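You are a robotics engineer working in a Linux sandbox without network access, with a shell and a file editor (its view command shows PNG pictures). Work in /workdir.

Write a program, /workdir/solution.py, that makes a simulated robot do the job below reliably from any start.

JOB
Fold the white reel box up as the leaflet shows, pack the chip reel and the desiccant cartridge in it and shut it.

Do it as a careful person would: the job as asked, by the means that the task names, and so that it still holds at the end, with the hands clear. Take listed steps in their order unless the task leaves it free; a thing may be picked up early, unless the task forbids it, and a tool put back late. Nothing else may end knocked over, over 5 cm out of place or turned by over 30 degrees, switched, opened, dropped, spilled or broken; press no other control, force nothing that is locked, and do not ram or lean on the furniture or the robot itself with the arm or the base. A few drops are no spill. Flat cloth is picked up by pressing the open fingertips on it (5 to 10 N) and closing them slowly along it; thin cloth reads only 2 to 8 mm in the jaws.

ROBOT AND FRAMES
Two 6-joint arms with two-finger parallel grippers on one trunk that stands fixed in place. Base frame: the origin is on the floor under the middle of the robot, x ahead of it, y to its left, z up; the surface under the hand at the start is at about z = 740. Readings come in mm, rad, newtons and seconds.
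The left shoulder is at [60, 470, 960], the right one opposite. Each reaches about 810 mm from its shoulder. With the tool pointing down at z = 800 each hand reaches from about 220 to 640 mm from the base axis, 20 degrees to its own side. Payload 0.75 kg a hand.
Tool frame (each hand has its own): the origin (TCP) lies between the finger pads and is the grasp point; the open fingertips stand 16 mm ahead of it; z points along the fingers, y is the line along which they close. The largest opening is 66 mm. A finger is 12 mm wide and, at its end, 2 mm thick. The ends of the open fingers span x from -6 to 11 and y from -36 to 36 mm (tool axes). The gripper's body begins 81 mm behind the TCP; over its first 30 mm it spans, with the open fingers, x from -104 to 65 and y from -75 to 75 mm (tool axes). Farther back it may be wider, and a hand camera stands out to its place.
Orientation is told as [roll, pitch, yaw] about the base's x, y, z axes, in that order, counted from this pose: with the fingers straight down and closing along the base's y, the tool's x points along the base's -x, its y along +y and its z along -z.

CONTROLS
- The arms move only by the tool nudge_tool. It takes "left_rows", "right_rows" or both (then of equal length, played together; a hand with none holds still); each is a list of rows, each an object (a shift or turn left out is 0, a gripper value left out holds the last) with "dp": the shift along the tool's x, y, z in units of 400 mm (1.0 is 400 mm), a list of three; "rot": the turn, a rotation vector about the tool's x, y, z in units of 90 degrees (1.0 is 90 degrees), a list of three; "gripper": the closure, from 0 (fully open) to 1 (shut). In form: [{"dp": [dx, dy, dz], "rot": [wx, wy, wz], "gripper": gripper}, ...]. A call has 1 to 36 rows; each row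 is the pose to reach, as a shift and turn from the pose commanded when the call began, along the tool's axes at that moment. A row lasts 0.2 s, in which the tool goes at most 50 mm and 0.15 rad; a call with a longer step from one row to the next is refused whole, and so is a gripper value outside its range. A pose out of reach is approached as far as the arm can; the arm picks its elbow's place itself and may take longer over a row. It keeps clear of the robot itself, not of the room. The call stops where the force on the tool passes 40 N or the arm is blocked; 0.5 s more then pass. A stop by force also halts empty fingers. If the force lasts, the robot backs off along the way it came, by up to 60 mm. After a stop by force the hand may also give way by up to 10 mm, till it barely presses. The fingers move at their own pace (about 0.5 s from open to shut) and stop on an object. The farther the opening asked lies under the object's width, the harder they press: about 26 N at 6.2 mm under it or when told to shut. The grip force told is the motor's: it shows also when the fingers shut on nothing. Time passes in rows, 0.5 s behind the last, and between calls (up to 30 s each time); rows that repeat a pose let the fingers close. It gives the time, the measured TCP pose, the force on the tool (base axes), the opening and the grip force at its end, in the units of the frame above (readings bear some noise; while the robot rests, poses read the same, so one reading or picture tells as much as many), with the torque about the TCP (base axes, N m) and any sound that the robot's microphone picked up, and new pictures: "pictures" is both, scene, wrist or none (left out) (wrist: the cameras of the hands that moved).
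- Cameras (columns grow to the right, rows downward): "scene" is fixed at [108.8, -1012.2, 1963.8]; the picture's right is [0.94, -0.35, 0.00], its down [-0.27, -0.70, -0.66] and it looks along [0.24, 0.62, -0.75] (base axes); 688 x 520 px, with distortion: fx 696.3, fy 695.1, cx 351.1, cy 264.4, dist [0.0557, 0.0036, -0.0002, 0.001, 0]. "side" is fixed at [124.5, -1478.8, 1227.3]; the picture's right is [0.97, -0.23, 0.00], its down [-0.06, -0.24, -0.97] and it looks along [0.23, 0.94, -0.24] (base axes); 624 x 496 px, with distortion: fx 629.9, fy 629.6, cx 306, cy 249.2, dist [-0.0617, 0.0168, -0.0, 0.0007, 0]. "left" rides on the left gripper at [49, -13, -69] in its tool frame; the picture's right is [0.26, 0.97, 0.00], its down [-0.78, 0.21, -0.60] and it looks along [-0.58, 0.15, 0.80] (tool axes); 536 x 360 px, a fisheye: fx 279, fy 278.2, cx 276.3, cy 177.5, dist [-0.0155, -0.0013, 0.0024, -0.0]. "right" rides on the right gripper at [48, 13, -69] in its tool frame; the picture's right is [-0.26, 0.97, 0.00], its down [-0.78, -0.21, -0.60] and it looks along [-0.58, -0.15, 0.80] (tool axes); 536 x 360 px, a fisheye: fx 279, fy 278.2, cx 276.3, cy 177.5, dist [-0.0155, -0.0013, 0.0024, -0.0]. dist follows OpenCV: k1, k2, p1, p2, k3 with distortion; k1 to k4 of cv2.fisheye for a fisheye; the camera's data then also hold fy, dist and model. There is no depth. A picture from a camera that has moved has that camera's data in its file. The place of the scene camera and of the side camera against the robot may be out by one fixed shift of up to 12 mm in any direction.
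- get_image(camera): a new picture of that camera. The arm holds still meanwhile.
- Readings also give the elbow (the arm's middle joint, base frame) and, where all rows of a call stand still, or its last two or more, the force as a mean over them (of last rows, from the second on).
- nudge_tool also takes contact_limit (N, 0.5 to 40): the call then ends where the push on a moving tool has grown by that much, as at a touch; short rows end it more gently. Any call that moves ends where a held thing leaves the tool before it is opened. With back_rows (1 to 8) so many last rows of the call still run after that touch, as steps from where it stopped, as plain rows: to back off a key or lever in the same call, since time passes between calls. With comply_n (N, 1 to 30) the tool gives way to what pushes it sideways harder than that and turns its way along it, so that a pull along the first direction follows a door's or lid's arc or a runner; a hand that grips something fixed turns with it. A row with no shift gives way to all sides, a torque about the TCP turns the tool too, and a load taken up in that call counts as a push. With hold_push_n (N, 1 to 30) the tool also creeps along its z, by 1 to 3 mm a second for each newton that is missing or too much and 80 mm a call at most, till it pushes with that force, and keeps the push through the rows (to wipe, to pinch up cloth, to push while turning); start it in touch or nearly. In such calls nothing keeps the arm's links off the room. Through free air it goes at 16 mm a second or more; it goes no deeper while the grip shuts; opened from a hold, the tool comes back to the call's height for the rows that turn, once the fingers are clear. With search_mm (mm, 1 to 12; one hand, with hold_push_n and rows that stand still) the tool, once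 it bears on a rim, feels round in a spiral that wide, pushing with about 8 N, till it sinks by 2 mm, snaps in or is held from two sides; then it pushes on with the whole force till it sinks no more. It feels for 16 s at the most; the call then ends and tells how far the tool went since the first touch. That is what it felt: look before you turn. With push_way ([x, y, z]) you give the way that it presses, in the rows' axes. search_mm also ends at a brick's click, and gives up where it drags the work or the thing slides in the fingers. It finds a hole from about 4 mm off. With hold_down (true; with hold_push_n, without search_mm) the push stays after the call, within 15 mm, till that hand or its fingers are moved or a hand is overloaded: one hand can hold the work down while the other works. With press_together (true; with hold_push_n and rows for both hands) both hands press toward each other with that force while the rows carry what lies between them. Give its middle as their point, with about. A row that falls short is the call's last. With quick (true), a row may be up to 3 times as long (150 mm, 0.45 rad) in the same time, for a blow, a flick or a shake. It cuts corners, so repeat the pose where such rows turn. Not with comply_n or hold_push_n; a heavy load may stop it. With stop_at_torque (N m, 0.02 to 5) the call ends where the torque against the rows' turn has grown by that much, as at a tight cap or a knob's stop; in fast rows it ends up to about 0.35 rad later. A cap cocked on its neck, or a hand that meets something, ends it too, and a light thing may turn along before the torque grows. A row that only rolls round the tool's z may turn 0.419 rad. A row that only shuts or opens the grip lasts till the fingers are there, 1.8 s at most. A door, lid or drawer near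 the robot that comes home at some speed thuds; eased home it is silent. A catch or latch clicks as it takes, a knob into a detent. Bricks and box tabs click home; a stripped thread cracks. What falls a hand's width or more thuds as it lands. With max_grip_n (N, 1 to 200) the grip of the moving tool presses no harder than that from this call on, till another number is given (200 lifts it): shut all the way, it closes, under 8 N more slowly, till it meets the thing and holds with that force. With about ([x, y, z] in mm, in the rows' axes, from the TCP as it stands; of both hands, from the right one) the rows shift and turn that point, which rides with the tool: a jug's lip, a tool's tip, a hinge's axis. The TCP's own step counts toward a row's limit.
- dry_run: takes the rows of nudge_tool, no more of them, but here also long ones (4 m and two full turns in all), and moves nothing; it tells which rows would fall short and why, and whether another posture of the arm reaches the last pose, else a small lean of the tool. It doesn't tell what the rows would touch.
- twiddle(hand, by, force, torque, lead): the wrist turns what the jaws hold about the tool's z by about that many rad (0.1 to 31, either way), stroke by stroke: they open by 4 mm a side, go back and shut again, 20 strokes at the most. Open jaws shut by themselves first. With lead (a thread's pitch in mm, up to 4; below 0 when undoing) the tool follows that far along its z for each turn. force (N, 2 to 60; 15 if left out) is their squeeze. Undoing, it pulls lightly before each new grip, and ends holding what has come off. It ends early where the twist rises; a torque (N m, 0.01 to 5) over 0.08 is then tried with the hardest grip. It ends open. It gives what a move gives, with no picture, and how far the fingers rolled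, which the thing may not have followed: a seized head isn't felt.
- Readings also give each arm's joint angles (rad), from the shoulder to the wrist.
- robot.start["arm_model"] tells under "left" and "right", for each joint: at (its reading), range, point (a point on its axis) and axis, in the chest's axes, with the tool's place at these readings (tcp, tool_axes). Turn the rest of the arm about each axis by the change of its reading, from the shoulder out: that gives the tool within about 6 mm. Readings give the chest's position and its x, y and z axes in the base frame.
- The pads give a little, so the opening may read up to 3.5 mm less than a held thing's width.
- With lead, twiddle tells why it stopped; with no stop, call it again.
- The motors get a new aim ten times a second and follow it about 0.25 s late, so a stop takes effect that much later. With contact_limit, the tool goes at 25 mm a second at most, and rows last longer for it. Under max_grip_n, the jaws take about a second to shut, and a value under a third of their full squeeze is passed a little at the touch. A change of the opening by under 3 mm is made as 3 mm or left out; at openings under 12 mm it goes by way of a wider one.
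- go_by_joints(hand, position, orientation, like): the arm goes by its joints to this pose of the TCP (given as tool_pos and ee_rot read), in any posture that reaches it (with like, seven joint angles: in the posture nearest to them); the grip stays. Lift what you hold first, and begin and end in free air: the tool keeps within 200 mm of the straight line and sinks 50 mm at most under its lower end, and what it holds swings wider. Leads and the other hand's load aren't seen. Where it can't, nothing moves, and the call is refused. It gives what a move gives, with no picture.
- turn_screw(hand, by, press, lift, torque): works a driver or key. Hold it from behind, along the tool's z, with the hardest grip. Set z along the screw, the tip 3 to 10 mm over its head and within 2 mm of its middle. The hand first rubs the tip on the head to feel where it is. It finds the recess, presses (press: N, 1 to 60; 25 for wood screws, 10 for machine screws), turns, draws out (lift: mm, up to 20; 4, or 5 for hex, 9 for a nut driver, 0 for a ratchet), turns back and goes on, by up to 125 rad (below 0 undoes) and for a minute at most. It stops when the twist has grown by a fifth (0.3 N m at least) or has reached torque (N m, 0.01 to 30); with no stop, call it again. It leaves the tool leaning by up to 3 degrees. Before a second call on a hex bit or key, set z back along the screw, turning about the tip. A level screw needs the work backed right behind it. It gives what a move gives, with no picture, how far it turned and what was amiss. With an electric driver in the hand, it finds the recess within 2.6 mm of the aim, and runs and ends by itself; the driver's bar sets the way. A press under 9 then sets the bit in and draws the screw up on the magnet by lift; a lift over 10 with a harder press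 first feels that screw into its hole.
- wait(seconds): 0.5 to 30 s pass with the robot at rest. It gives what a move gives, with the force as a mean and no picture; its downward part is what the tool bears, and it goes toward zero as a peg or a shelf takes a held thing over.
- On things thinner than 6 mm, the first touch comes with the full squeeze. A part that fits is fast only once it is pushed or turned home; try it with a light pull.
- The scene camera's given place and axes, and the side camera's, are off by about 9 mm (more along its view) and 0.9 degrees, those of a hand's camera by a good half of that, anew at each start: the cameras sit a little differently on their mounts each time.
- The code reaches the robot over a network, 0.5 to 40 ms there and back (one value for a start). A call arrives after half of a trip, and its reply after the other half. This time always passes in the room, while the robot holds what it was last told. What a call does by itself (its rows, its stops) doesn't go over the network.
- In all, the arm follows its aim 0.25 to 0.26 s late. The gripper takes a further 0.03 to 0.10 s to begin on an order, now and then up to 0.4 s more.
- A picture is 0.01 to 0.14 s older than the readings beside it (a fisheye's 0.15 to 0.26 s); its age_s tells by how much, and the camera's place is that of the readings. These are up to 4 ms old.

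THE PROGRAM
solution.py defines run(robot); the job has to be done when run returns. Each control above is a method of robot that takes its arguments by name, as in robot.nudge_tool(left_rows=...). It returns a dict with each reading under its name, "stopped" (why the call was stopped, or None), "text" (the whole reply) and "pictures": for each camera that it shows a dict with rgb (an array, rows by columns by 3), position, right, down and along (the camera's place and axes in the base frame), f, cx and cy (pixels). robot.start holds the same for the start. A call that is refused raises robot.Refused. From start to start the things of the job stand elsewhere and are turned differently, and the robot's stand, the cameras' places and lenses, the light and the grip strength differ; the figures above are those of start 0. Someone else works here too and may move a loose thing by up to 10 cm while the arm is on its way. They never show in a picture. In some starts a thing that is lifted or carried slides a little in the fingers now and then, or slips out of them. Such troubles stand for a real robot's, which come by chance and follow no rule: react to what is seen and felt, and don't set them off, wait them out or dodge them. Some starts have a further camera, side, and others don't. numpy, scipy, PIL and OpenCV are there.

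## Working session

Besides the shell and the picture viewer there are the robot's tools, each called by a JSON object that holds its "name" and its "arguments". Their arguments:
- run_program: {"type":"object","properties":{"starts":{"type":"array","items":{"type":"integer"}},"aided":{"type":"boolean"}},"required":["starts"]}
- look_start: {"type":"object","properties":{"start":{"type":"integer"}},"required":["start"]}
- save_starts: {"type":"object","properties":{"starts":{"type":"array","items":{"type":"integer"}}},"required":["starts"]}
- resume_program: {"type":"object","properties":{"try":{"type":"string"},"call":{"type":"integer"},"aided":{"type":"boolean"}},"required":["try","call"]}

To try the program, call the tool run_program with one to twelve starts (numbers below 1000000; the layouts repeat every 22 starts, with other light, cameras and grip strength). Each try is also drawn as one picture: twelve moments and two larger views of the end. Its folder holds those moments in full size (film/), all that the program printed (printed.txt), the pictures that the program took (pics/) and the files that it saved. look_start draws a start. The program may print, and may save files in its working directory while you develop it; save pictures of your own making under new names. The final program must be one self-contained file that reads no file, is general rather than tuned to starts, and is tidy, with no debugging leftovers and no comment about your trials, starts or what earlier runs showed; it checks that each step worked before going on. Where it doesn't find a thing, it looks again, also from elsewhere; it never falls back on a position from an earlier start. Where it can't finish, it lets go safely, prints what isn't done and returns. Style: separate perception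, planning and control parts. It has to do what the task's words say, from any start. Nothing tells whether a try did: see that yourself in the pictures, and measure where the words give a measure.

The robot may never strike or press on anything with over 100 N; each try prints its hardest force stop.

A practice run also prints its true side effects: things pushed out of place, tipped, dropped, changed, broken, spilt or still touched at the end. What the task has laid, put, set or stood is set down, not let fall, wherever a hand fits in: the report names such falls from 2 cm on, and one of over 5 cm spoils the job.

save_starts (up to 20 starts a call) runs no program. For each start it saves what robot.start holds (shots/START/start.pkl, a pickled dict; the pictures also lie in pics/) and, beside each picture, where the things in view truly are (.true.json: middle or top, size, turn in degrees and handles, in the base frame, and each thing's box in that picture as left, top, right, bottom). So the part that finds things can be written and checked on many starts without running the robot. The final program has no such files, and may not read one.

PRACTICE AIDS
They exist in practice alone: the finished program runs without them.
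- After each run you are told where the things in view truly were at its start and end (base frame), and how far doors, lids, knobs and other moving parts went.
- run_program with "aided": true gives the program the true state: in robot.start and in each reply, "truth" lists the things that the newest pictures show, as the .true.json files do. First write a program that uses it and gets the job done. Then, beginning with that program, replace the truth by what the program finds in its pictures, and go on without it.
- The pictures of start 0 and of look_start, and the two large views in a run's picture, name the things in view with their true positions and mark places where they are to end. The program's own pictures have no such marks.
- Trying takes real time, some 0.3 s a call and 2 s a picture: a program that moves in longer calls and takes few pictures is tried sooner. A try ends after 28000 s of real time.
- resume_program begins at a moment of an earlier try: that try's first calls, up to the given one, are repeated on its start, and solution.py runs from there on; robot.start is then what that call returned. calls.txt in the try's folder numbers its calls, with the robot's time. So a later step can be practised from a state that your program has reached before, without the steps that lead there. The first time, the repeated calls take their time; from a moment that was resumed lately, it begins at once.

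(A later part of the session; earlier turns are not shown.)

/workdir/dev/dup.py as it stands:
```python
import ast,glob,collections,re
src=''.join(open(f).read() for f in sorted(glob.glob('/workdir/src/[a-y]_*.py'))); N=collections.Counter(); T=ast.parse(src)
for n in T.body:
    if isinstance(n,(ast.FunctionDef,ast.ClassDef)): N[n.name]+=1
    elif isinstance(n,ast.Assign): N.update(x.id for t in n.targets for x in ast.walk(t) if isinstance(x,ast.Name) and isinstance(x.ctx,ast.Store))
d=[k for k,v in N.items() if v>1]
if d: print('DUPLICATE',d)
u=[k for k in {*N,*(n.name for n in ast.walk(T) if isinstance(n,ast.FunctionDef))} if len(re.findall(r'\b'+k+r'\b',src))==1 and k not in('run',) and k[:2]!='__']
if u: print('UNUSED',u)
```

```bash
cd /workdir && cat src/c_find.py src/e_plan.py; python3 dev/dup.py; awk '{ if (length($0)>140) c++ } END {print c " lines >140"}' solution.py; awk '{ if (length($0)>120) c++ } END {print c " lines >120"}' solution.py; python3 -m pyflakes solution.py 2>&1 | head; which black autopep8 yapf
```

```text
# ======================================================================================================
# Perception: finding things in views (pairs of a camera in the base frame and the tones of its picture)
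# ======================================================================================================

EIGHTHS = np.arange(4) * np.pi / 4


def grid(*ranges):
    return np.stack(np.meshgrid(*(np.arange(low, high + step / 2, step) for low, high, step in ranges)), -1).reshape(-1, len(ranges))


def box_shape(box):
    """The box as it is folded now, at any site."""
    box = box.placed(0, 0, 0)
    corners = {name: np.array([box.at(*at, 0, name) for at in PANELS[name][3]]) for name in NAMES}
    hull = cv2.convexHull(np.vstack(list(corners.values()))[:, :2].astype(np.float32))[:, 0]
    halo = [(*(a + (b - a) * t + 24 * unit(b - a) @ [[0, -1], [1, 0]]), TABLE) for a, b in zip(hull, np.roll(hull, -1, 0))
            for t in np.arange(20, np.linalg.norm(b - a), 70) / np.linalg.norm(b - a)]
    core = [point + 22 * unit(points.mean(0) - point) for name, points in corners.items() if name != 'top'
            for point in points[np.linspace(0, len(points), 4, endpoint=False).astype(int)]]
    return Shape('card', core, halo)


def likely_sites(views, shape, sites, count=1):
    """The sites where a shape has its colour on it and not around it; best first, and apart from each other."""
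    merit = 0
    for camera, tones in views:
        tone = blur(getattr(tones, shape.tone), 1.5)
        core, halo = (camera.read(tone, placed(np.array(points), sites)).mean(1) for points in (shape.core, shape.halo))
        merit = merit + core - halo - abs(core + halo) / 2
    best = []
    for _ in range(count):
        best.append(sites[np.argmax(merit)])
        merit[(np.linalg.norm((sites - best[-1])[:, :2], axis=1) < 60) & (abs(wrap(sites[:, 2] - best[-1][2])) < .5)] = -np.inf
    return best


def silhouette(camera, shape, site, count=60):
    """Points of a shape's own frame that are on its outline in a view, and the outline's normals in the picture."""
    own = np.array(shape.corners)
    points = placed(own, site)
    sight = (points - camera.p) @ hand_axes(points.mean(0) - camera.p, camera.R[0])
    hull = cv2.convexHull((sight[:, :2] / sight[:, 2:]).astype(np.float32), returnPoints=False)[:, 0]
    loop = own[np.r_[hull, hull[0]]]
    gone = np.r_[0, np.cumsum(np.linalg.norm(np.diff(loop, axis=0), axis=1))]
    here, ahead = (np.stack([np.interp((np.arange(count) + lead) * gone[-1] / count, gone, axis) for axis in loop.T], 1) for lead in (.5, .6))
    at = placed(here, site)
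    return here, image_normals(camera, at, placed(ahead, site) - at, .1 * (at - points.mean(0)))[1]


def fit_site(views, shape, site, spread):
    """Lay a shape's outline on the views; gives the site, and how much of the outline shows in each view (-1 to 1)."""
    rng, prior, scatter = np.random.default_rng(0), site, np.diag(spread)
    for slack in np.geomspace(spread[0] / 2, .7, 7):
        trials = np.vstack([site, site + rng.standard_normal((400, 3)) @ scatter])
        steps = []
        for camera, tones in views:
            own, normals = silhouette(camera, shape, site)
            width = max(slack * camera.f[0] / np.linalg.norm(placed(own, site).mean(0) - camera.p), 1.)
            tone, uv = blur(getattr(tones, shape.tone), width * .7), camera.project(placed(own, trials))
            steps.append(((sample(tone, uv - 1.3 * width * normals) - sample(tone, uv + 1.3 * width * normals))
                          * camera.sees(placed(own, site), 3)).mean(1) / 2)
        best = trials[np.argsort((((trials - prior) / spread) ** 2).sum(1) / 200 - np.sum(steps, 0))[:25]]
        site, scatter = best[:8].mean(0), 1.4 * np.linalg.cholesky(np.cov(best.T) + np.diag(spread / 50) ** 2).T
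    return site, np.array(steps)[:, 0]


def find_thing(views, name, blocks):
    """Look for a thing all over the table, except where other things are."""
    sites, spread, turns = {'reel': (grid((230, 790, 20), (-720, 720, 20), (0, 2.8, np.pi / 8)), vec(14, 14, .25), [0]),
                            'cartridge': (grid((200, 790, 8), (-720, 720, 8), (0, 0, 1)), vec(10, 10, .4), EIGHTHS),
                            'leaflet': (grid((560, 1040, 20), (-560, 560, 25), (-.9, .9, .15)), vec(20, 20, .12), [0])}[name]
    for block in blocks:
        sites = sites[block.distance(sites * vec(1, 1, 0) + TABLE * EZ) > 15]
    fits = [fit_site(views, SHAPES[name], site + turned * EZ, spread) for site in likely_sites(views, SHAPES[name], sites, 4) for turned in turns]
    return max(fits, key=lambda fit: fit[1].sum())


def find_packed(views, name, box):
    """The site of a thing that lies in the open box, the cartridge on top of the reel, if it is there."""
    shape, spread, turns, least = {'reel': (SHAPES['lying reel'].raised(CARD), vec(10, 10, .01), [0], .22),
                                   'cartridge': (SHAPES['cartridge'].raised(CARD + REEL_WIDTH), vec(8, 8, .3), EIGHTHS, .42)}[name]
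    site, shown = max((fit_site(views, shape, box.site + turned * EZ, spread) for turned in turns), key=lambda fit: fit[1].max())
    return site if shown.max() > least else None


def find_table_edge(views):
    """The near border of the mat: its x at y = 0, and its slope."""
    lines, ys = grid((140, 420, 4), (-.2, .2, .01)), np.arange(-600, 601, 25.)
    points = np.stack(np.broadcast_arrays(lines[:, :1] + lines[:, 1:] * ys, ys, TABLE), -1)
    step = sum(camera.read(tones.mat, points + offset * EX).sum(1) * np.sign(offset) for camera, tones in views for offset in (-22, -7, 7, 22))
    return lines[np.argmax(step)]


def bare_mat(views, points):
    return sum(camera.read(tones.mat, points) for camera, tones in views) > .5


def locate_box(estimate, shots, views, nearby):
    """Try the likeliest sites of the box on some shots and keep the one that fits best; tells whether any did."""
    sites = estimate.box().site + grid((-150, 150, 15), (-150, 150, 15), (-.9, .9, .1)) if nearby else \
        grid((250, 650, 25), (-475, 475, 25), (-np.pi, 3, np.pi / 18))
    best, most = None, 150
    for site in likely_sites(views, box_shape(estimate.shapes(estimate.box())[0]), sites, 4):
        trial = copy.deepcopy(estimate)
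        trial.expect_place(*site, 20, .08)
        fits = [trial.update(shot) for shot in sorted(shots, key=lambda shot: -len(Edges(trial.box(), trial.camera(shot)[0]).points))]
        matched = sum(fit.count() for fit in fits if fit)
        if matched > most:
            best, most = trial, matched
    if best:
        estimate.x, estimate.P, estimate.outcomes = best.x, best.P, ()
    return best is not None

# ======================================================================================================
# Planning: paths of a hand and the room around it
# ======================================================================================================

@dataclass(frozen=True)
class Aim:
    """Where a point of the hand (tip, in tool axes) is to be, how the hand stands, and how hard it pushes."""
    point: np.ndarray
    R: np.ndarray
    tip: np.ndarray = field(default_factory=fingertip)
    gap: float = OPEN
    force: np.ndarray = field(default_factory=lambda: np.zeros(3))
    pace: float = 30.
    hold: int = 0

    @property
    def tcp(self):
        return self.point - self.R @ self.tip

    def but(self, **changes):
        return replace(self, **{'hold': 0, **changes})

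    def shifted(self, shift, **changes):
        return self.but(point=self.point + shift, **changes)

    def by(self, tip):
        """The same pose, told by another point of the hand."""
        return self.but(point=self.tcp + self.R @ tip, tip=tip)

    def free(self):
        return self.but(force=np.zeros(3), pace=30.)


def rows_between(start, aims, turn_pace=.11):
    """One aim for each row on the way through the given aims."""
    rows = []
    for end in aims:
        spin = rotvec(start.R.T @ end.R)
        count = int(np.ceil(max(1, np.linalg.norm(end.point - start.point) / end.pace, np.linalg.norm(spin) / turn_pace,
                                np.linalg.norm(end.force - start.force) / 4) - 1e-6))
        for share in np.arange(1, count + 1) / count:
            mix = {key: getattr(start, key) * (1 - share) + getattr(end, key) * share for key in ('point', 'tip', 'force')}
            rows.append(Aim(R=start.R @ rot(spin * share), gap=end.gap, **mix))
        rows += rows[-1:] * end.hold
        start = end
    return rows


def attitude(heading, lean, roll=0.):
    """Fingers leaning from straight down toward a heading; at no roll the jaws close level, the camera underneath."""
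    return turn(EZ, heading) @ turn(EY, -lean) @ HAND_DOWN @ turn(EZ, roll)


@dataclass
class Block:
    centre: np.ndarray
    R: np.ndarray
    half: np.ndarray

    def distance(self, points):
        beyond = abs((points - self.centre) @ self.R) - self.half
        return np.linalg.norm(np.maximum(beyond, 0), axis=-1) + np.minimum(beyond.max(-1), 0)

    def points(self):
        return self.centre + (np.array(list(product((-1, -.5, 0, .5, 1), (-1, -.5, 0, .5, 1), (0,)))) * self.half) @ self.R.T


def panel_blocks(box):
    blocks = []
    for name in NAMES:
        low, high = np.min(PANELS[name][3], 0), np.max(PANELS[name][3], 0)
        blocks.append(Block(box.at(*(low + high) / 2, CARD / 2, name), box.frames[name][0], vec(*(high - low) / 2, CARD / 2)))
    return blocks


def raised_blocks(box, but=()):
    """The panels that stand up from the table, leaving out some and all that they carry."""
    return [block for name, block in zip(NAMES, panel_blocks(box))
            if block.centre[2] > TABLE + 6 and not set(_lineage(name)) & set(but)]


def tipped_blocks(box, pinned, degrees):
    """The panels that rise when the box is tipped about the crease of a pinned one, all along their way."""
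    axis, centre = box.hinges[pinned]
    rising = [block for block, stays in zip(panel_blocks(box), CARRIES[:, HINGES.index(pinned)]) if not stays]
    return [Block(centre + R @ (block.centre - centre), R @ block.R, block.half)
            for R in (turn(axis, -angle) for angle in np.linspace(8, degrees, 4)) for block in rising]


def swung_blocks(box, hinges, shapes):
    """A panel and all that it carries, with the hinges down to its own at some sets of angles."""
    return [block for angles in shapes for name, block in zip(NAMES, panel_blocks(box.folded(dict(zip(hinges, angles)))))
            if hinges[-1] in _lineage(name)]


PLATFORM = Block(vec(-135, 0, 808), np.eye(3), vec(300, 900, 27))
KEEP_OUT = Block(PLATFORM.centre, PLATFORM.R, PLATFORM.half + 16)
COLUMN = Block(vec(-25, 0, 400), np.eye(3), vec(115, 115, 381))
MAST = Block(vec(-60, 0, 1200), np.eye(3), vec(60, 60, 400))

# Balls that cover a hand, in tool axes: x, y, z, radius. Those of the fingers count y from the pad.
FINGER_BALLS = np.array([(3.5, 2, 11, 5), (3, 5, 1, 8), (2, 9, -12, 12), (0, 13, -30, 17), (-3, 17, -52, 24), (-3, 18, -74, 26)], float)
BODY_BALLS = np.array([(0, -56, -96, 26), (0, 56, -96, 26), (0, -22, -102, 28), (0, 22, -102, 28), (49, 0, -76, 25),
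                       (-80, 0, -112, 37), (-48, 0, -126, 28), (0, 0, -135, 40), (0, 0, -170, 36), (0, 0, -200, 36)], float)
FINGERS = 2 * len(FINGER_BALLS)
LOAD_BALLS = {None: np.zeros((0, 4)), 'cartridge': np.array([(TIP_X + x, 0, 10, 24) for x in (-14, 14)]),
              'reel': np.array([(TIP_X + x, 0, TIP_Z + REEL_RADIUS - BITE + z, 30) for x, z in (polar(64, a) for a in range(0, 360, 40))])}


def arm_balls(kinematics, q, gap, load=None):
    """Centres and radii of balls that cover an arm, fingers first, for each set of joints."""
    posture = Posture(kinematics.hand, q + kinematics.offsets)
    balls = np.vstack([FINGER_BALLS, FINGER_BALLS * vec(1, -1, 1, 1), BODY_BALLS, LOAD_BALLS[load]])
    spread = np.outer(np.sign(balls[:, 1]) * (np.arange(len(balls)) < FINGERS), EY)
    hand = (balls[:, :3] + spread * np.asarray(gap)[..., None, None] / 2) @ np.swapaxes(posture.R, -1, -2)
    links = np.concatenate([np.linspace(posture.wrist, posture.elbow, 8, axis=-2)[..., 1:, :],
                            np.linspace(posture.elbow, posture.shoulder, 6, axis=-2)[..., 1:-1, :]], -2)
    centres = np.concatenate([hand + posture.p[..., None, :], links], -2) @ kinematics.tilt.T + kinematics.shift
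    return centres, np.r_[balls[:, 3], np.full(links.shape[-2], 38.)]


def stacked(aims):
    return np.array([aim.tcp for aim in aims]), np.array([aim.R for aim in aims]), np.array([aim.gap for aim in aims])


class Room:
    """What one arm has to keep clear of: blocks, the work, and balls that cover the other arm."""

    def __init__(self, kinematics, blocks, work):
        self.hand, self.kinematics, self.other_arm, self.load = kinematics.hand, kinematics, None, None
        self.blocks, self.work = [KEEP_OUT, MAST, *blocks], work

    def beside(self, other_arm, load=None):
        room = copy.copy(self)
        room.other_arm, room.load = other_arm, load
        return room

    def swept(self, p, R, gap):
        """Balls that cover the arm at all of these poses."""
        centres, radii = arm_balls(self.kinematics, self.kinematics.joints(p, R)[0], gap)
        return centres.reshape(-1, 3), np.tile(radii, len(p))

    def clearance(self, q, gap, touching=False):
        """The least distance to anything; touching fingers may meet the table and come close to the work."""
        centres, radii = arm_balls(self.kinematics, q, gap, self.load)
        fingers = touching * (np.arange(len(radii)) < FINGERS)
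        near = np.min([centres[..., 2] - TABLE - CARD + 99 * fingers] + [block.distance(centres) + 10 * fingers for block in self.work]
                      + [block.distance(centres) for block in self.blocks], 0)
        if self.other_arm:
            others, other_radii = self.other_arm
            squares = (centres ** 2).sum(-1)[..., None] + (others ** 2).sum(-1) - 2 * centres @ others.T
            near = np.minimum(near, (np.sqrt(abs(squares)) - other_radii).min(-1))
        return (near - radii).min(-1)

    def ease_of(self, p, R, gap):
        """How comfortably the arm follows paths (along the last axis): over 0 where it can, 1 with room to spare."""
        q, margin = self.kinematics.joints(p, R)
        ease = np.minimum((margin - .04) / .25, (q[..., 4] - .4) / .35).min(-1)
        ease = np.where(abs(np.diff(q, axis=-2)).max((-1, -2), initial=0) > 1.5, -1, ease)
        fair = ease > -.3
        clearance = self.clearance(q[fair], np.broadcast_to(gap, margin.shape)[fair], touching=True)
        ease[fair] = np.minimum(ease[fair], (clearance.min(-1) - 4) / 28)
        return np.minimum(ease, 1)

    def ease(self, aims):
        return self.ease_of(*(part[None] for part in stacked(aims)))[0]

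    def _passes(self, postures, gap, spare):
        """Whether the way keeps its distance; near its ends it need keep no more than they do."""
        steps = np.linalg.norm(np.diff(Posture(self.hand, postures).p, axis=0), axis=1)
        gone, clearance = np.r_[0, np.cumsum(steps)], self.clearance(postures, gap)
        by_ends = np.minimum(clearance[0] + .25 * gone, clearance[-1] + .25 * (gone[-1] - gone)) - 3
        return (clearance >= np.minimum(spare, by_ends)).all()

    def _steps(self, corners):
        postures = [corners[0]]
        for a, b in zip(corners, corners[1:]):
            fine = Posture(self.hand, np.linspace(a, b, 7))
            length = max(np.linalg.norm(np.diff(fine.p, axis=0), axis=1).max() / 38,
                         np.linalg.norm(rotvec(np.swapaxes(fine.R[1:], 1, 2) @ fine.R[:-1]), axis=1).max() / .125)
            postures += list(np.linspace(a, b, int(np.ceil(6 * length)) + 1)[1:])
        return np.array(postures)

    def _raised(self, q, height):
        """A posture with the hand higher, drawn in as far as the arm needs."""
        p, R = self.kinematics.pose(q)
        inward = unit((SHOULDER[self.hand] - p) * vec(1, 1, 0))
        for share in (0, .3, .6, 1):
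            raised, margin = self.kinematics.joints(p + height * (EZ + share * inward), R)
            if margin > 0 and abs(raised - q).max() < 1.5:
                return raised
        return q

    def _corners(self, start, goal):
        yield [start, goal]
        for height in (40, 80, 130, 190, 260):
            yield [start, self._raised((start + goal) / 2, height), goal]
            yield [start, self._raised(start, height), self._raised(goal, height), goal]
        rng = np.random.default_rng(0)
        for _ in range(150):
            a, b = self._raised(start, rng.uniform(30, 220)), self._raised(goal, rng.uniform(30, 220))
            middle = (a + b) / 2 + rng.normal(size=6) * vec(.35, .35, .3, .3, .3, .7)
            if joint_margin(middle) > 0:
                yield [start, a, middle, b, goal]

    def _pinched(self, q, gap, reach):
        """The room without the card that is thought to be within some reach of the arm."""
        room, (centres, radii) = copy.copy(self), arm_balls(self.kinematics, q, gap)
        room.work = [block for block in self.work if (block.distance(centres) > radii + reach).all()]
        return room

    def way(self, start, goal, gap):
        """Joint angles, row by row, on a clear way between two postures. At a pinch, the arm rises past the card next to it."""
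        pinched = [(self._pinched(start, gap, reach), 8, 6) for reach in (0, 40)]
        for room, distance, first in [(self, distance, 0) for distance in (25, 12, 8, 4)] + pinched:
            for corners in islice(self._corners(start, goal), first, None):
                postures = self._steps(corners)
                if room._passes(postures, gap, distance):
                    return list(postures[1:])
        raise Unreachable(f'no clear way for the {self.hand} hand')


27 lines >140
122 lines >120
python3.13: No module named pyflakeswhich: no black in (/usr/local/sbin:/usr/local/bin:/usr/sbin:/usr/bin:/sbin:/bin)
which: no autopep8 in (/usr/local/sbin:/usr/local/bin:/usr/sbin:/usr/bin:/sbin:/bin)
which: no yapf in (/usr/local/sbin:/usr/local/bin:/usr/sbin:/usr/bin:/sbin:/bin)
```

```bash
cd /workdir && cat src/e_plan2.py
```

```text
# ======================================================================================================
# Planning: the paths of the folds. A path is a list of stages, each a list of aims; it starts in free air.
# ======================================================================================================

NO_FORCE = np.zeros(3)


@dataclass
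class Crease:
    """A place on the crease of a panel whose parent lies on the table."""
    hinge: np.ndarray
    out: np.ndarray
    length: float

    @classmethod
    def of(cls, box, name, along):
        _, point, out, outline = PANELS[name]
        point = vec(*point) + along * vec(*out)[::-1] ** 2
        return cls(box.at(*point, CARD / 2), box.way(*out), ((outline - point) @ out).max())

    def at(self, radius, degrees, behind=0.):
        """A point in the plane of the panel when it is folded so far, or some way behind that plane."""
        return self.hinge + self.radial(degrees) * radius - self.normal(degrees) * behind

    def radial(self, degrees):
        c, s = polar(1, degrees)
        return self.out * c + EZ * s

    def normal(self, degrees):
        return self.radial(degrees + 90)

    def angle(self, point, behind=0.):
        """How far the panel is folded when a point lies some way behind it."""
        x, z = (point - self.hinge) @ self.out, (point - self.hinge)[2]
        return np.degrees(np.arctan2(z, x) % (2 * np.pi) + np.arcsin(min(behind / np.hypot(x, z), 1)))

    def hand(self, finger, lean, swing):
        """A pad facing the panel's edge, leaning under it and swung along it; also the finger's lower corner."""
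        R = turn(np.cross(EZ, self.out), lean) @ turn(self.out, swing) @ hand_axes(-EZ, finger * self.out)
        corner = -1 if R[2, 0] > 0 else 1
        toe = np.degrees(np.arcsin(corner * R[:, 0] @ self.out)) + 5
        return turn(EZ, toe * np.sign(np.cross(self.out, corner * R[:, 0])[2])) @ R, fingertip(finger, corner=corner)


def crease_moment(degrees, rest=0.):
    """About what it takes to hold a long crease at an angle, in N mm."""
    return np.interp(degrees, (18, 60, 125, 165), (140, 200, 310, 520)) * np.clip((degrees - rest) / (18 + rest / 2), 0, 1)


def roll_path(box, name, along, finger, swing, top=34., push=6.5, lean=12.):
    """Catch the edge of a side with a pad and lift it, so that the blank bends at the crease of the other side."""
    crease, span = Crease.of(box, name, along), 2 * SIDE_U + WALL
    axis = Crease(crease.at(crease.length - span, 0), crease.out, span)
    edge = Aim(crease.at(crease.length, 0) - CARD / 2 * EZ, *crease.hand(finger, lean, swing), force=-push * crease.out, pace=4)
    beside = edge.shifted(5 * crease.out, force=NO_FORCE)

    def lifted(degrees, pace):
        force = axis.normal(degrees) * min(1, .4 + degrees / 30) * (.3 + 185 / span) - axis.radial(degrees) * (push + min(degrees / 10, 2))
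        return edge.but(point=axis.at(axis.length - degrees / 14, degrees, CARD / 2), force=force, pace=pace)

    hover = beside.shifted(30 * EZ, pace=30)
    return [[hover], [beside.shifted(6 * EZ, pace=30), beside.but(force=-3 * EZ)], [edge],
            [lifted(1, 1.5), lifted(3, 3), *(lifted(a, 8) for a in np.linspace(8, top, 5))],
            [*(lifted(a, 14).but(force=-3 * crease.out) for a in np.linspace(top, 2, 5)[1:]), beside.shifted(8 * (crease.out + EZ), pace=8), hover]]


def wall_grip(box, name, along, finger, swing):
    crease = Crease.of(box, name, along)
    R = turn(crease.out, swing) @ hand_axes(-EZ, finger * crease.out)
    return Aim(crease.at(crease.length - 15, 90) - 3.2 * crease.out * (name == 'front'), R, vec(TIP_X, 0, 2), 40, pace=20)


def tilt_path(box, name, along, finger, swing, pinned, top, share):
    """Take an upright wall and tip the box about the crease of a pinned panel; the hand turns by a share of that.
    The rest goes into the back crease if the flap is pinned, and otherwise into the grip."""
    axis, centre = box.hinges[pinned]
    grip = wall_grip(box, name, along, finger, swing)
    knee = box.at(0, (WALL_V + LID_V) / 2, CARD / 2) if pinned == 'flap' else grip.point

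    def tipped(degrees):
        held = turn(axis, -degrees * share)
        return grip.but(point=centre + turn(axis, -degrees) @ (knee - centre) + held @ (grip.point - knee),
                        R=held @ grip.R, gap=0, pace=16)

    up = [tipped(a) for a in np.linspace(0, top, 5)]
    return [[grip.shifted(50 * EZ, gap=OPEN)], [grip, up[0].but(hold=3)], up[1:],
            [*up[-2::-1], grip.but(hold=2), grip.shifted(50 * EZ, gap=OPEN)]]


def fold_path(box, name, along, finger, swing, final, lean=12.):
    """Put a pad under the raised edge of a panel, and push the panel up and over."""
    crease, rest = Crease.of(box, name, along), max(box.angles[name], 7.)
    (R, tip), slope, radius = crease.hand(finger, lean, swing), 85.5 - lean, crease.length - 11

    def pushed(degrees):
        moment = crease_moment(degrees, rest) * (1 if 'side' in name else .7)
        if degrees >= slope:
            return Aim(crease.at(radius, degrees, 2), R, tip, force=crease.normal(degrees) * moment / radius, pace=7)
        edge, down = crease.at(crease.length, degrees, CARD / 2), -crease.radial(slope)
        point = edge + down * min(np.interp(degrees, (10, 45), (9, 12)), (edge[2] - TABLE - 1) / -down[2])
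        preload = 4 * np.cos(np.radians(degrees)) * crease.radial(degrees)
        return Aim(point, R, tip, force=crease.normal(degrees) * moment / crease.length - preload, pace=6)

    first = pushed(rest).but(pace=4)
    beside = first.shifted(10 * crease.out, force=NO_FORCE)
    hover = beside.shifted(EZ * (crease.at(crease.length, rest)[2] + 25 - beside.point[2]), pace=30)
    marks = [rest, *(a for a in (95, 120, 137) if rest + 10 < a < final - 6), final]
    strokes = [[pushed(a) for a in np.linspace(low, high, 2 + int((high - low) / 14))[1:]] for low, high in zip(marks, marks[1:])]
    back = [pushed(a).but(force=NO_FORCE, pace=14) for a in np.linspace(final, np.clip(final - 80, 65, 75), 5)[1:]]
    return [[hover], [beside.shifted(6 * EZ, pace=30), beside, first], *strokes, [*back, back[-1].shifted(50 * EZ, pace=25)]]


def ear_path(box, name, heading, lean, finger, final):
    """Take an ear loosely between the fingers and twist it in. Twisting ahead of it, and sliding toward its crease,
    holds the side out, so that the ear's lower edge stays off the card."""
    side, (_, v), (_, out), outline = PANELS[name]
    along, u = box.R @ attitude(heading, lean)[:, 2], np.sign(outline[0][0]) * (SIDE_U + 46)

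    def forked(degrees, lead, wall=86., gap=5 + lean / 4.5, pace=9):
        radius = np.interp(degrees, (45, 100, 135), (38, 29, 36))
        normal = box.folded({side: wall, name: degrees + lead}).frames[name][0][:, 2]
        point = box.folded({side: wall, name: degrees}).at(u, v + out * radius, CARD / 2, name)
        return Aim(point, hand_axes(along, finger * normal), vec(TIP_X, 0, 2), gap, pace=pace)

    rest = min(box.angles[name], 80)
    astride = forked(rest, 0, box.angles[side], 30, 20)
    arc = [forked(a, np.interp(a, (35, 80), (22, 6))) for a in np.linspace(rest + 3, final, 10)]
    back = [forked(a, 0, 89, pace=14) for a in np.linspace(final, 80, 4)[1:]]
    return [[astride.shifted(40 * EZ)], [astride, forked(rest, 0).but(hold=2), *arc[:6]], arc[6:],
            [*back, back[-1].but(gap=30, hold=1), back[-1].shifted(40 * EZ, gap=30, pace=20)]]


def front_shape(box, wall, bend):
    """The front with its wall at an angle and its two upper creases bent by so much on average."""
    inner = np.interp(bend, (0, 15, 55, 90), (0, 12, 42, 88))
    return box.folded({'front': wall, 'top': 2 * bend - inner, 'inner': inner})


def curl_path(box, finger, swing, lean=12.):
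    """Put a pad under the raised edge of the front, and raise it till the wall stands and its top bends."""
    out, edge = box.way(0, -1), box.at(0, -FRONT_EDGE, 0, 'inner')
    R, tip = Crease.of(box, 'front', 0).hand(finger, lean, swing)
    first = Aim(edge - min(edge[2] - TABLE - 3, 10) * EZ, R, tip, pace=5)
    beside = first.shifted(10 * out)

    def raised(wall, bend, under, force):
        return Aim(front_shape(box, wall, bend).at(0, -FRONT_EDGE, 1, 'inner') - under * EZ, R, tip, force=-force * out, pace=6)

    def curled(wall, bend, force):
        shape = front_shape(box, wall, bend)
        return Aim(shape.at(0, -207, 0, 'inner'), R, tip, force=force * shape.frames['inner'][0][:, 2], pace=7)

    curl = [first.but(force=-3 * out), raised(20, 4, 10, 3), raised(33, 7, 11, 3), raised(46, 8, 12, 2.5),
            curled(66, 9, 2), curled(88, 10, 2.4), curled(91, 25, 4), curled(91, 38, 5)]
    back = [aim.but(force=NO_FORCE, pace=15) for aim in curl[-2:2:-1]]
    return [[beside.shifted(35 * EZ, pace=30)], [beside.but(pace=15), *curl], [*back, back[-1].shifted(60 * EZ, pace=25)]]


def tuck_path(box, finger, swing, again):
    """Bring the inner wall over the ears: by pushing on it, or, if it has been bent over before, by standing the front wall up.
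    Pinch the double wall low down, so that the tabs scrape over the floor, and bear down, which draws them into their slots."""
    inward, crease = box.way(0, 1), Crease.of(box, 'front', 0)

    def hand(lean):
        return turn(box.way(1, 0), lean) @ turn(inward, swing) @ hand_axes(-EZ, finger * inward)

    def pushed(wall, top, inner, radius, force, pace=6, lean=25, pinch=True):
        shape = box.folded({'front': wall, 'top': top, 'inner': inner})
        point, normal = shape.at(0, -169.2 - radius, -1, 'inner'), shape.frames['inner'][0][:, 2]
        gap = (box.local(point)[1] + WALL_V + 4) / np.cos(np.radians(lean)) - force * (normal @ -inward) / 4 if pinch else 40
        return Aim(point, hand(lean), fingertip(finger, gap), gap, force * (normal[2] * EZ if pinch else normal), pace)

    def propped(wall, force):
        return Aim(crease.at(43, wall, CARD / 2), hand(42), fingertip(-finger, 46), 46, force * crease.normal(wall), 6)

    def astride(gap, height, press=0, hold=0):
        return Aim(box.at(0, -WALL_V - CARD / 2 + max(gap, 9.5) / 2, height), hand(0), fingertip(), gap, -press * EZ, 6, hold)

    over = [propped(40, 0), propped(55, 1), propped(72, 3), propped(88, 5)] if again else \
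        [pushed(*shape, pinch=False) for shape in ((50, 28, 12, 24, 1), (72, 34, 12, 20, 2.5), (88, 45, 16, 14, 8, 4),
                                                   (89, 68, 20, 12, 11, 1.2), (89, 92, 22, 13, 12, 1.2))] + [pushed(88, 92, 30, 20, 10, 3)]
    regrip = [astride(22, 7, hold=2), astride(22, 14, hold=1), astride(0, 14, hold=4)]
    down = [pushed(88, 90, 42, 27, 9), pushed(88, 90, 54, 30, 9, lean=20), pushed(88, 90, 62, 32, 9, lean=14)]
    down += [astride(18, 19, press=8, hold=1), astride(0, 16, press=8, hold=3)] if again else \
        [astride(36, 22, press=5), astride(36, 7, press=6, hold=2), astride(22, 7, press=4, hold=2), *regrip]
    beside = over[0].shifted(-35 * inward, force=NO_FORCE, pace=20)
    return [[beside.shifted(40 * EZ, pace=30)], [beside, *over], down, [astride(0, 7, press=15, hold=22)], regrip,
            [astride(30, 9, hold=3), astride(30, 90).but(pace=20)]]


def seat_path(box, finger, lean):
    """Press on the top of the double wall with both fingertips, to drive its tabs home."""
    R = turn(box.way(1, 0), lean) @ hand_axes(-EZ, finger * box.way(1, 0))
    top = Aim(box.at(0, -INNER_FACE - 3, WALL + CARD), R, fingertip(), pace=4)
    return [[top.shifted(40 * EZ, pace=30)], [top.shifted(6 * EZ, pace=15), top.but(force=-14 * EZ, hold=3)], [top, top.shifted(40 * EZ, pace=20)]]


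def raise_path(box, along, finger, swing, flat):
    """Lift a flat lid by its flap, which leaves a gap under it; from there push it up with shut jaws till the back wall stands."""
    def hand(lean):
        closing = box.way(0, *polar(1, -lean))
        return turn(closing, swing) @ hand_axes(np.cross(closing, box.way(1, 0)), finger * closing)

    def held(back, gap=0, pull=2, hold=0):
        flap = box.angles['flap'] - back / 3
        shape = box.folded({'back': back, 'lid': back / 12, 'flap': flap})
        return Aim(shape.at(along, FLAP_V + 30, CARD / 2, 'flap'), hand(90 - flap - back), vec(TIP_X, 0, 2), gap,
                   pull * shape.frames['back'][0][:, 1], 20, hold)

    def lifted(back, lid, force=1., pace=14):
        shape, lean = box.folded({'back': back, 'lid': lid}), np.interp(back + lid, (5, 20, 124), (48, 60, 62))
        point = shape.at(along, FLAP_V, 0, 'lid') - box.way(0, *polar(28, max(back + lid, 111 - lean)))
        point[2] = max(point[2], TABLE + 3)
        return Aim(point, hand(lean), gap=0, force=force * shape.frames['lid'][0][:, 2], pace=pace)

    astride, let_go, under = held(0, 30, 0), held(8, 34, 0, 2), lifted(4, 0, 0, 8)
    arc = [lifted(*step) for step in ((8, 1), (16, 3), (30, 6), (48, 9), (68, 11), (88, 13), (90, 24))]
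    down = [lifted(*step, 0, 20) for step in ((80, 16), (55, 10), (28, 6))]
    by_flap = [[astride.shifted(-45 * astride.R[:, 2])], [astride, held(0, 0, 0, 3), held(8), held(22), held(35), held(48, hold=10)],
               [held(35), held(22), held(8, 0, 0), let_go, let_go.shifted(-45 * let_go.R[:, 2])]]
    from_below = [[under.shifted(box.way(0, 60, 50), pace=20)], [under.shifted(box.way(0, 35, 3), pace=20), under, *arc],
                  [*down, down[-1].shifted(box.way(0, 70, 45), pace=25)]]
    return by_flap + from_below if flat else from_below


def shut_path(box, finger, swing):
    """Push the lid over close to its hinge, till it is ajar and the other finger stands behind the back wall; then bear down on it.
    A lid that has been over before gives way too easily for that, so the other finger first stands the back wall up."""
    def hand(degrees):
        closing = box.way(0, *polar(1, np.interp(degrees, (50, 110, 120, 164), (105, 116, 124, 156))))
        return turn(closing, swing) @ hand_axes(np.cross(box.way(1, 0), closing), finger * closing)

    def pushed(back, lid, radius, force):
        shape = box.folded({'back': back, 'lid': lid})
        return Aim(shape.at(0, LID_V + radius, -1, 'lid'), hand(back + lid), fingertip(finger), force=force * shape.frames['lid'][0][:, 2], pace=9)

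    def propped(back, force):
        return Aim(crease.at(41, back, 2), hand(back + lid - 15), fingertip(-finger), force=force * crease.normal(back), pace=6)

    back, lid, crease = box.angles['back'], box.angles['lid'], Crease.of(box, 'back', 0)
    up = [propped(back, 0), propped((back + 90) / 2, 2), propped(90, 4)] if lid > 35 else \
        [pushed(*step) for step in ((back, lid, 165, 0), (65, lid + 2, 130, 1), (88, lid + 6, 80, 2), (90, 34, 56, 2.5), (90, 48, 56, 2.5))]
    ajar = pushed(90, 74, 61, 2)
    down = [ajar.shifted(box.way(0, -2, -13), force=box.way(0, -1, -force), pace=2) for force in (3, 6, 9, 9)]
    return [[up[0].shifted(box.way(0, 70, 20), pace=25)], [*up, pushed(90, max(lid, 60), 57, 2.5)], [ajar], down,
            [ajar.free().shifted(box.way(0, 15, 50))]]


def flap_path(box, lean):
    """Keep the box from sliding while the lid comes over. Sweep the flap's edge in over the front wall with the sides of the fingers,
    and rub along it, which lets it slip down behind that wall. Press the lid home."""
    def at(v, z, lean=lean, push=0, pace=20, hold=0):
        return Aim(box.at(0, v, z), box.R @ attitude(90, lean), fingertip(corner=-1), 50, box.way(0, push), pace, hold)

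    sweep = [at(v, WALL + 10, push=push, pace=5) for v, push in ((-130, 0), (-118, 3), (-108, 4.5), (-98, 5))]
    home = at(-75, WALL + 2).but(tip=fingertip(corner=1), force=-6 * EZ, pace=5, hold=2)
    return [[at(-140, 60, 42)], [at(-123, 36, 42), at(-WALL_V - 3, 36, 42, pace=4, hold=1)], [at(-155, 38, 42), at(-165, 95).but(gap=OPEN, hold=2)],
            [at(-150, WALL + 10, pace=15), *sweep],
            [sweep[-1].shifted(box.way(u, 0, 2), pace=5) for u in (-18, 18, -12, 0)],
            [at(-106, WALL + 10, push=2, pace=2), at(-125, 66, pace=8), at(-165, 95).but(gap=OPEN, hold=2)],
            [at(-150, 125), home.free().shifted(65 * EZ), home.shifted(35 * EZ, force=-2 * EZ, pace=15), home], [home.free().shifted(50 * EZ, pace=10)]]


def carry_path(box, name, along, finger, swing, site):
    """Take an upright wall and slide the box to another site."""
    grips = [wall_grip(box.placed(*between), name, along, finger, swing) for between in np.linspace(box.site, site, 7)]
    return [[grips[0].shifted(50 * EZ, gap=OPEN)], [grips[0], grips[0].but(gap=0, hold=3)],
            [*(grip.shifted(2 * EZ, gap=0, pace=16) for grip in grips), grips[-1].but(gap=0, hold=1)],
            [grips[-1].but(hold=2), grips[-1].shifted(50 * EZ, gap=OPEN)]]


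def pressing_tip(R, gap):
    """The point of the hand that presses on the table, and the opening: both fingertips if they are level, else the lower one."""
    level = abs(R[..., 2, 1]) < .05
    tip = fingertip() + np.where(level[..., None], -np.sign(R[..., 2, :1]) * TIP_HALF_WIDTH * EX, -np.sign(R[..., 2, 1:2]) * (OPEN + 3) / 2 * EY)
    return tip, np.where(level, gap, OPEN)


def press_aim(point, R, force, gap):
    """A single fingertip presses more lightly."""
    tip, gap = pressing_tip(R, gap)
    return Aim(point, R, tip, float(gap), force * (min(1, 7 / -force[2]) if tip[1] else 1), 4)


def pin_path(box, spot, R, force, gap):
    press = press_aim(box.at(*spot, CARD), R, box.way(*force), gap)
    return [[press.free().shifted(35 * EZ)], [press.free().shifted(6 * EZ), press.but(force=-5 * EZ, hold=1)], [press]]


class Shove:
    """A fingertip's push against an edge of the lying blank, which moves its middle by some length toward a heading, and turns it.
    Its track and the sites that the box passes are told in the box's frame at the start."""
    MIDDLE, GYRATION = vec(0, 92, 0), 190.

    def __init__(self, panel, u, v, heading, length):
        place, way, gone = vec(u, v, 0), vec(*polar(1, heading), 0), np.linspace(0, length, 4)
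        yaws = gone * np.cross(place - self.MIDDLE, way)[2] / self.GYRATION ** 2
        self.sites = self.MIDDLE + gone[:, None] * (about_z(yaws / 2) @ way) - about_z(yaws) @ self.MIDDLE + np.outer(yaws, EZ)
        self.track = np.vstack([place - 16 * way, placed((place - 3 * way)[None], self.sites[1:])[:, 0]]) + TABLE * EZ
        self.place = (*place, panel)

    def path(self, box, R):
        track = placed(self.track, box.site)
        aims = [press_aim(point, R, 3 * way - 4 * EZ, 0).but(pace=6) for point, way in zip(track, unit(np.gradient(track, axis=0)))]
        return [[aims[0].free().shifted(35 * EZ)], [aims[0].free().shifted(6 * EZ), aims[0].but(force=-4 * EZ, pace=4, hold=1)], aims[1:]]


def take_reel_path(site, slant, finger):
    """Grip the standing reel by its rim, some degrees from the top, and lift it out of its holder."""
    normal = about_z(site[2]) @ EY
    outward = turn(normal, slant) @ EZ
    grip = Aim(vec(*site[:2], REEL_HEIGHT) + (REEL_RADIUS - BITE) * outward, hand_axes(-outward, finger * normal), pace=15)
    return [[grip.shifted(75 * outward, pace=30)], [grip, grip.but(gap=0, hold=4)],
            [grip.shifted(12 * EZ, gap=0, pace=6), grip.shifted(75 * EZ, gap=0)]]


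def lay_reel_path(box, heading, finger):
    """From over a corner, stand the reel's far edge on the floor, and let its near edge down on the lower finger."""
    ahead = box.way(*polar(1, heading))

    def hand(lean):
        along = np.sin(np.radians(lean)) * ahead - np.cos(np.radians(lean)) * EZ
        return hand_axes(along, -finger * (EZ + ahead))

    def lowered(foot, slope, lean, gap, depth=BITE, pace=10):
        run, rise = polar(2 * REEL_RADIUS, slope)
        return Aim(box.at(0, 2, CARD + rise) + (foot - run) * ahead, hand(lean), fingertip(finger, gap) - depth * EZ, gap, pace=pace)

    standing = lowered(76, 40, 50, REEL_WIDTH).but(gap=0)
    arc = [lowered(*step) for step in ((77, 37, 50, 26), (79, 33, 48, 34), (81, 29, 45, 44), (83, 25, 41, 55), (86, 21, 36, OPEN), (89, 14, 30, OPEN))]
    last = lowered(89, 6, 24, OPEN, 0, 3).shifted(-5 * ahead, hold=1)
    return [[standing.shifted(95 * EZ - 12 * ahead, pace=30)], [standing.shifted(25 * EZ - 4 * ahead, pace=15), standing.but(pace=5, hold=1)],
            arc, [last], [last.shifted(30 * EZ, pace=10), last.shifted(90 * EZ, pace=30)]]


def nudge_reel_path(box, heading, finger, off, goal):
    """From a corner of the box, push the lying reel from so far off the middle (toward that corner) to a goal."""
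    out = box.way(*polar(1, heading))
    R = hand_axes(.25 * out - EZ, finger * np.cross(EZ, out))
    start, end = (Aim(box.at(0, 0, CARD + 9) + (REEL_RADIUS + 10 + extra) * out, R, gap=0, pace=4) for extra in (min(off + 5, 16), goal))
    return [[start.shifted(70 * EZ, pace=30)], [start.but(pace=12), end.but(force=-1.5 * out, hold=2)],
            [end.shifted(4 * out), end.shifted(70 * EZ, pace=20)]]


def cartridge_grip(centre, R, finger, lean):
    """The jaws across the width of the desiccant cartridge."""
    return Aim(centre - 2 * EZ, turn(R[:, 1], lean) @ hand_axes(-EZ, finger * R[:, 1]), fingertip() - 2 * EZ, pace=15)


def take_cartridge_path(site, finger, lean):
    grip = cartridge_grip(vec(*site[:2], TABLE + CARTRIDGE[2]), about_z(site[2]), finger, lean)
    return [[grip.shifted(70 * EZ, pace=30)], [grip.but(pace=7), grip.but(gap=0, hold=4)],
            [grip.shifted(10 * EZ, gap=0, pace=6), grip.shifted(70 * EZ, gap=0)]]


def put_cartridge_path(place, R, finger, lean):
    grip = cartridge_grip(place + CARTRIDGE[2] * EZ, R, finger, lean).but(gap=0)
    return [[grip.shifted(90 * EZ, pace=30)], [grip.shifted(12 * EZ), grip.but(force=-2 * EZ, pace=4, hold=1)],
            [grip.but(gap=OPEN, hold=3), grip.shifted(90 * EZ, gap=OPEN, pace=20, hold=1)]]


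def lay_cartridge_path(box, heading, finger, lean):
    return put_cartridge_path(box.at(0, 0, CARD + REEL_WIDTH), box.R @ turn(EZ, heading), finger, lean)
```

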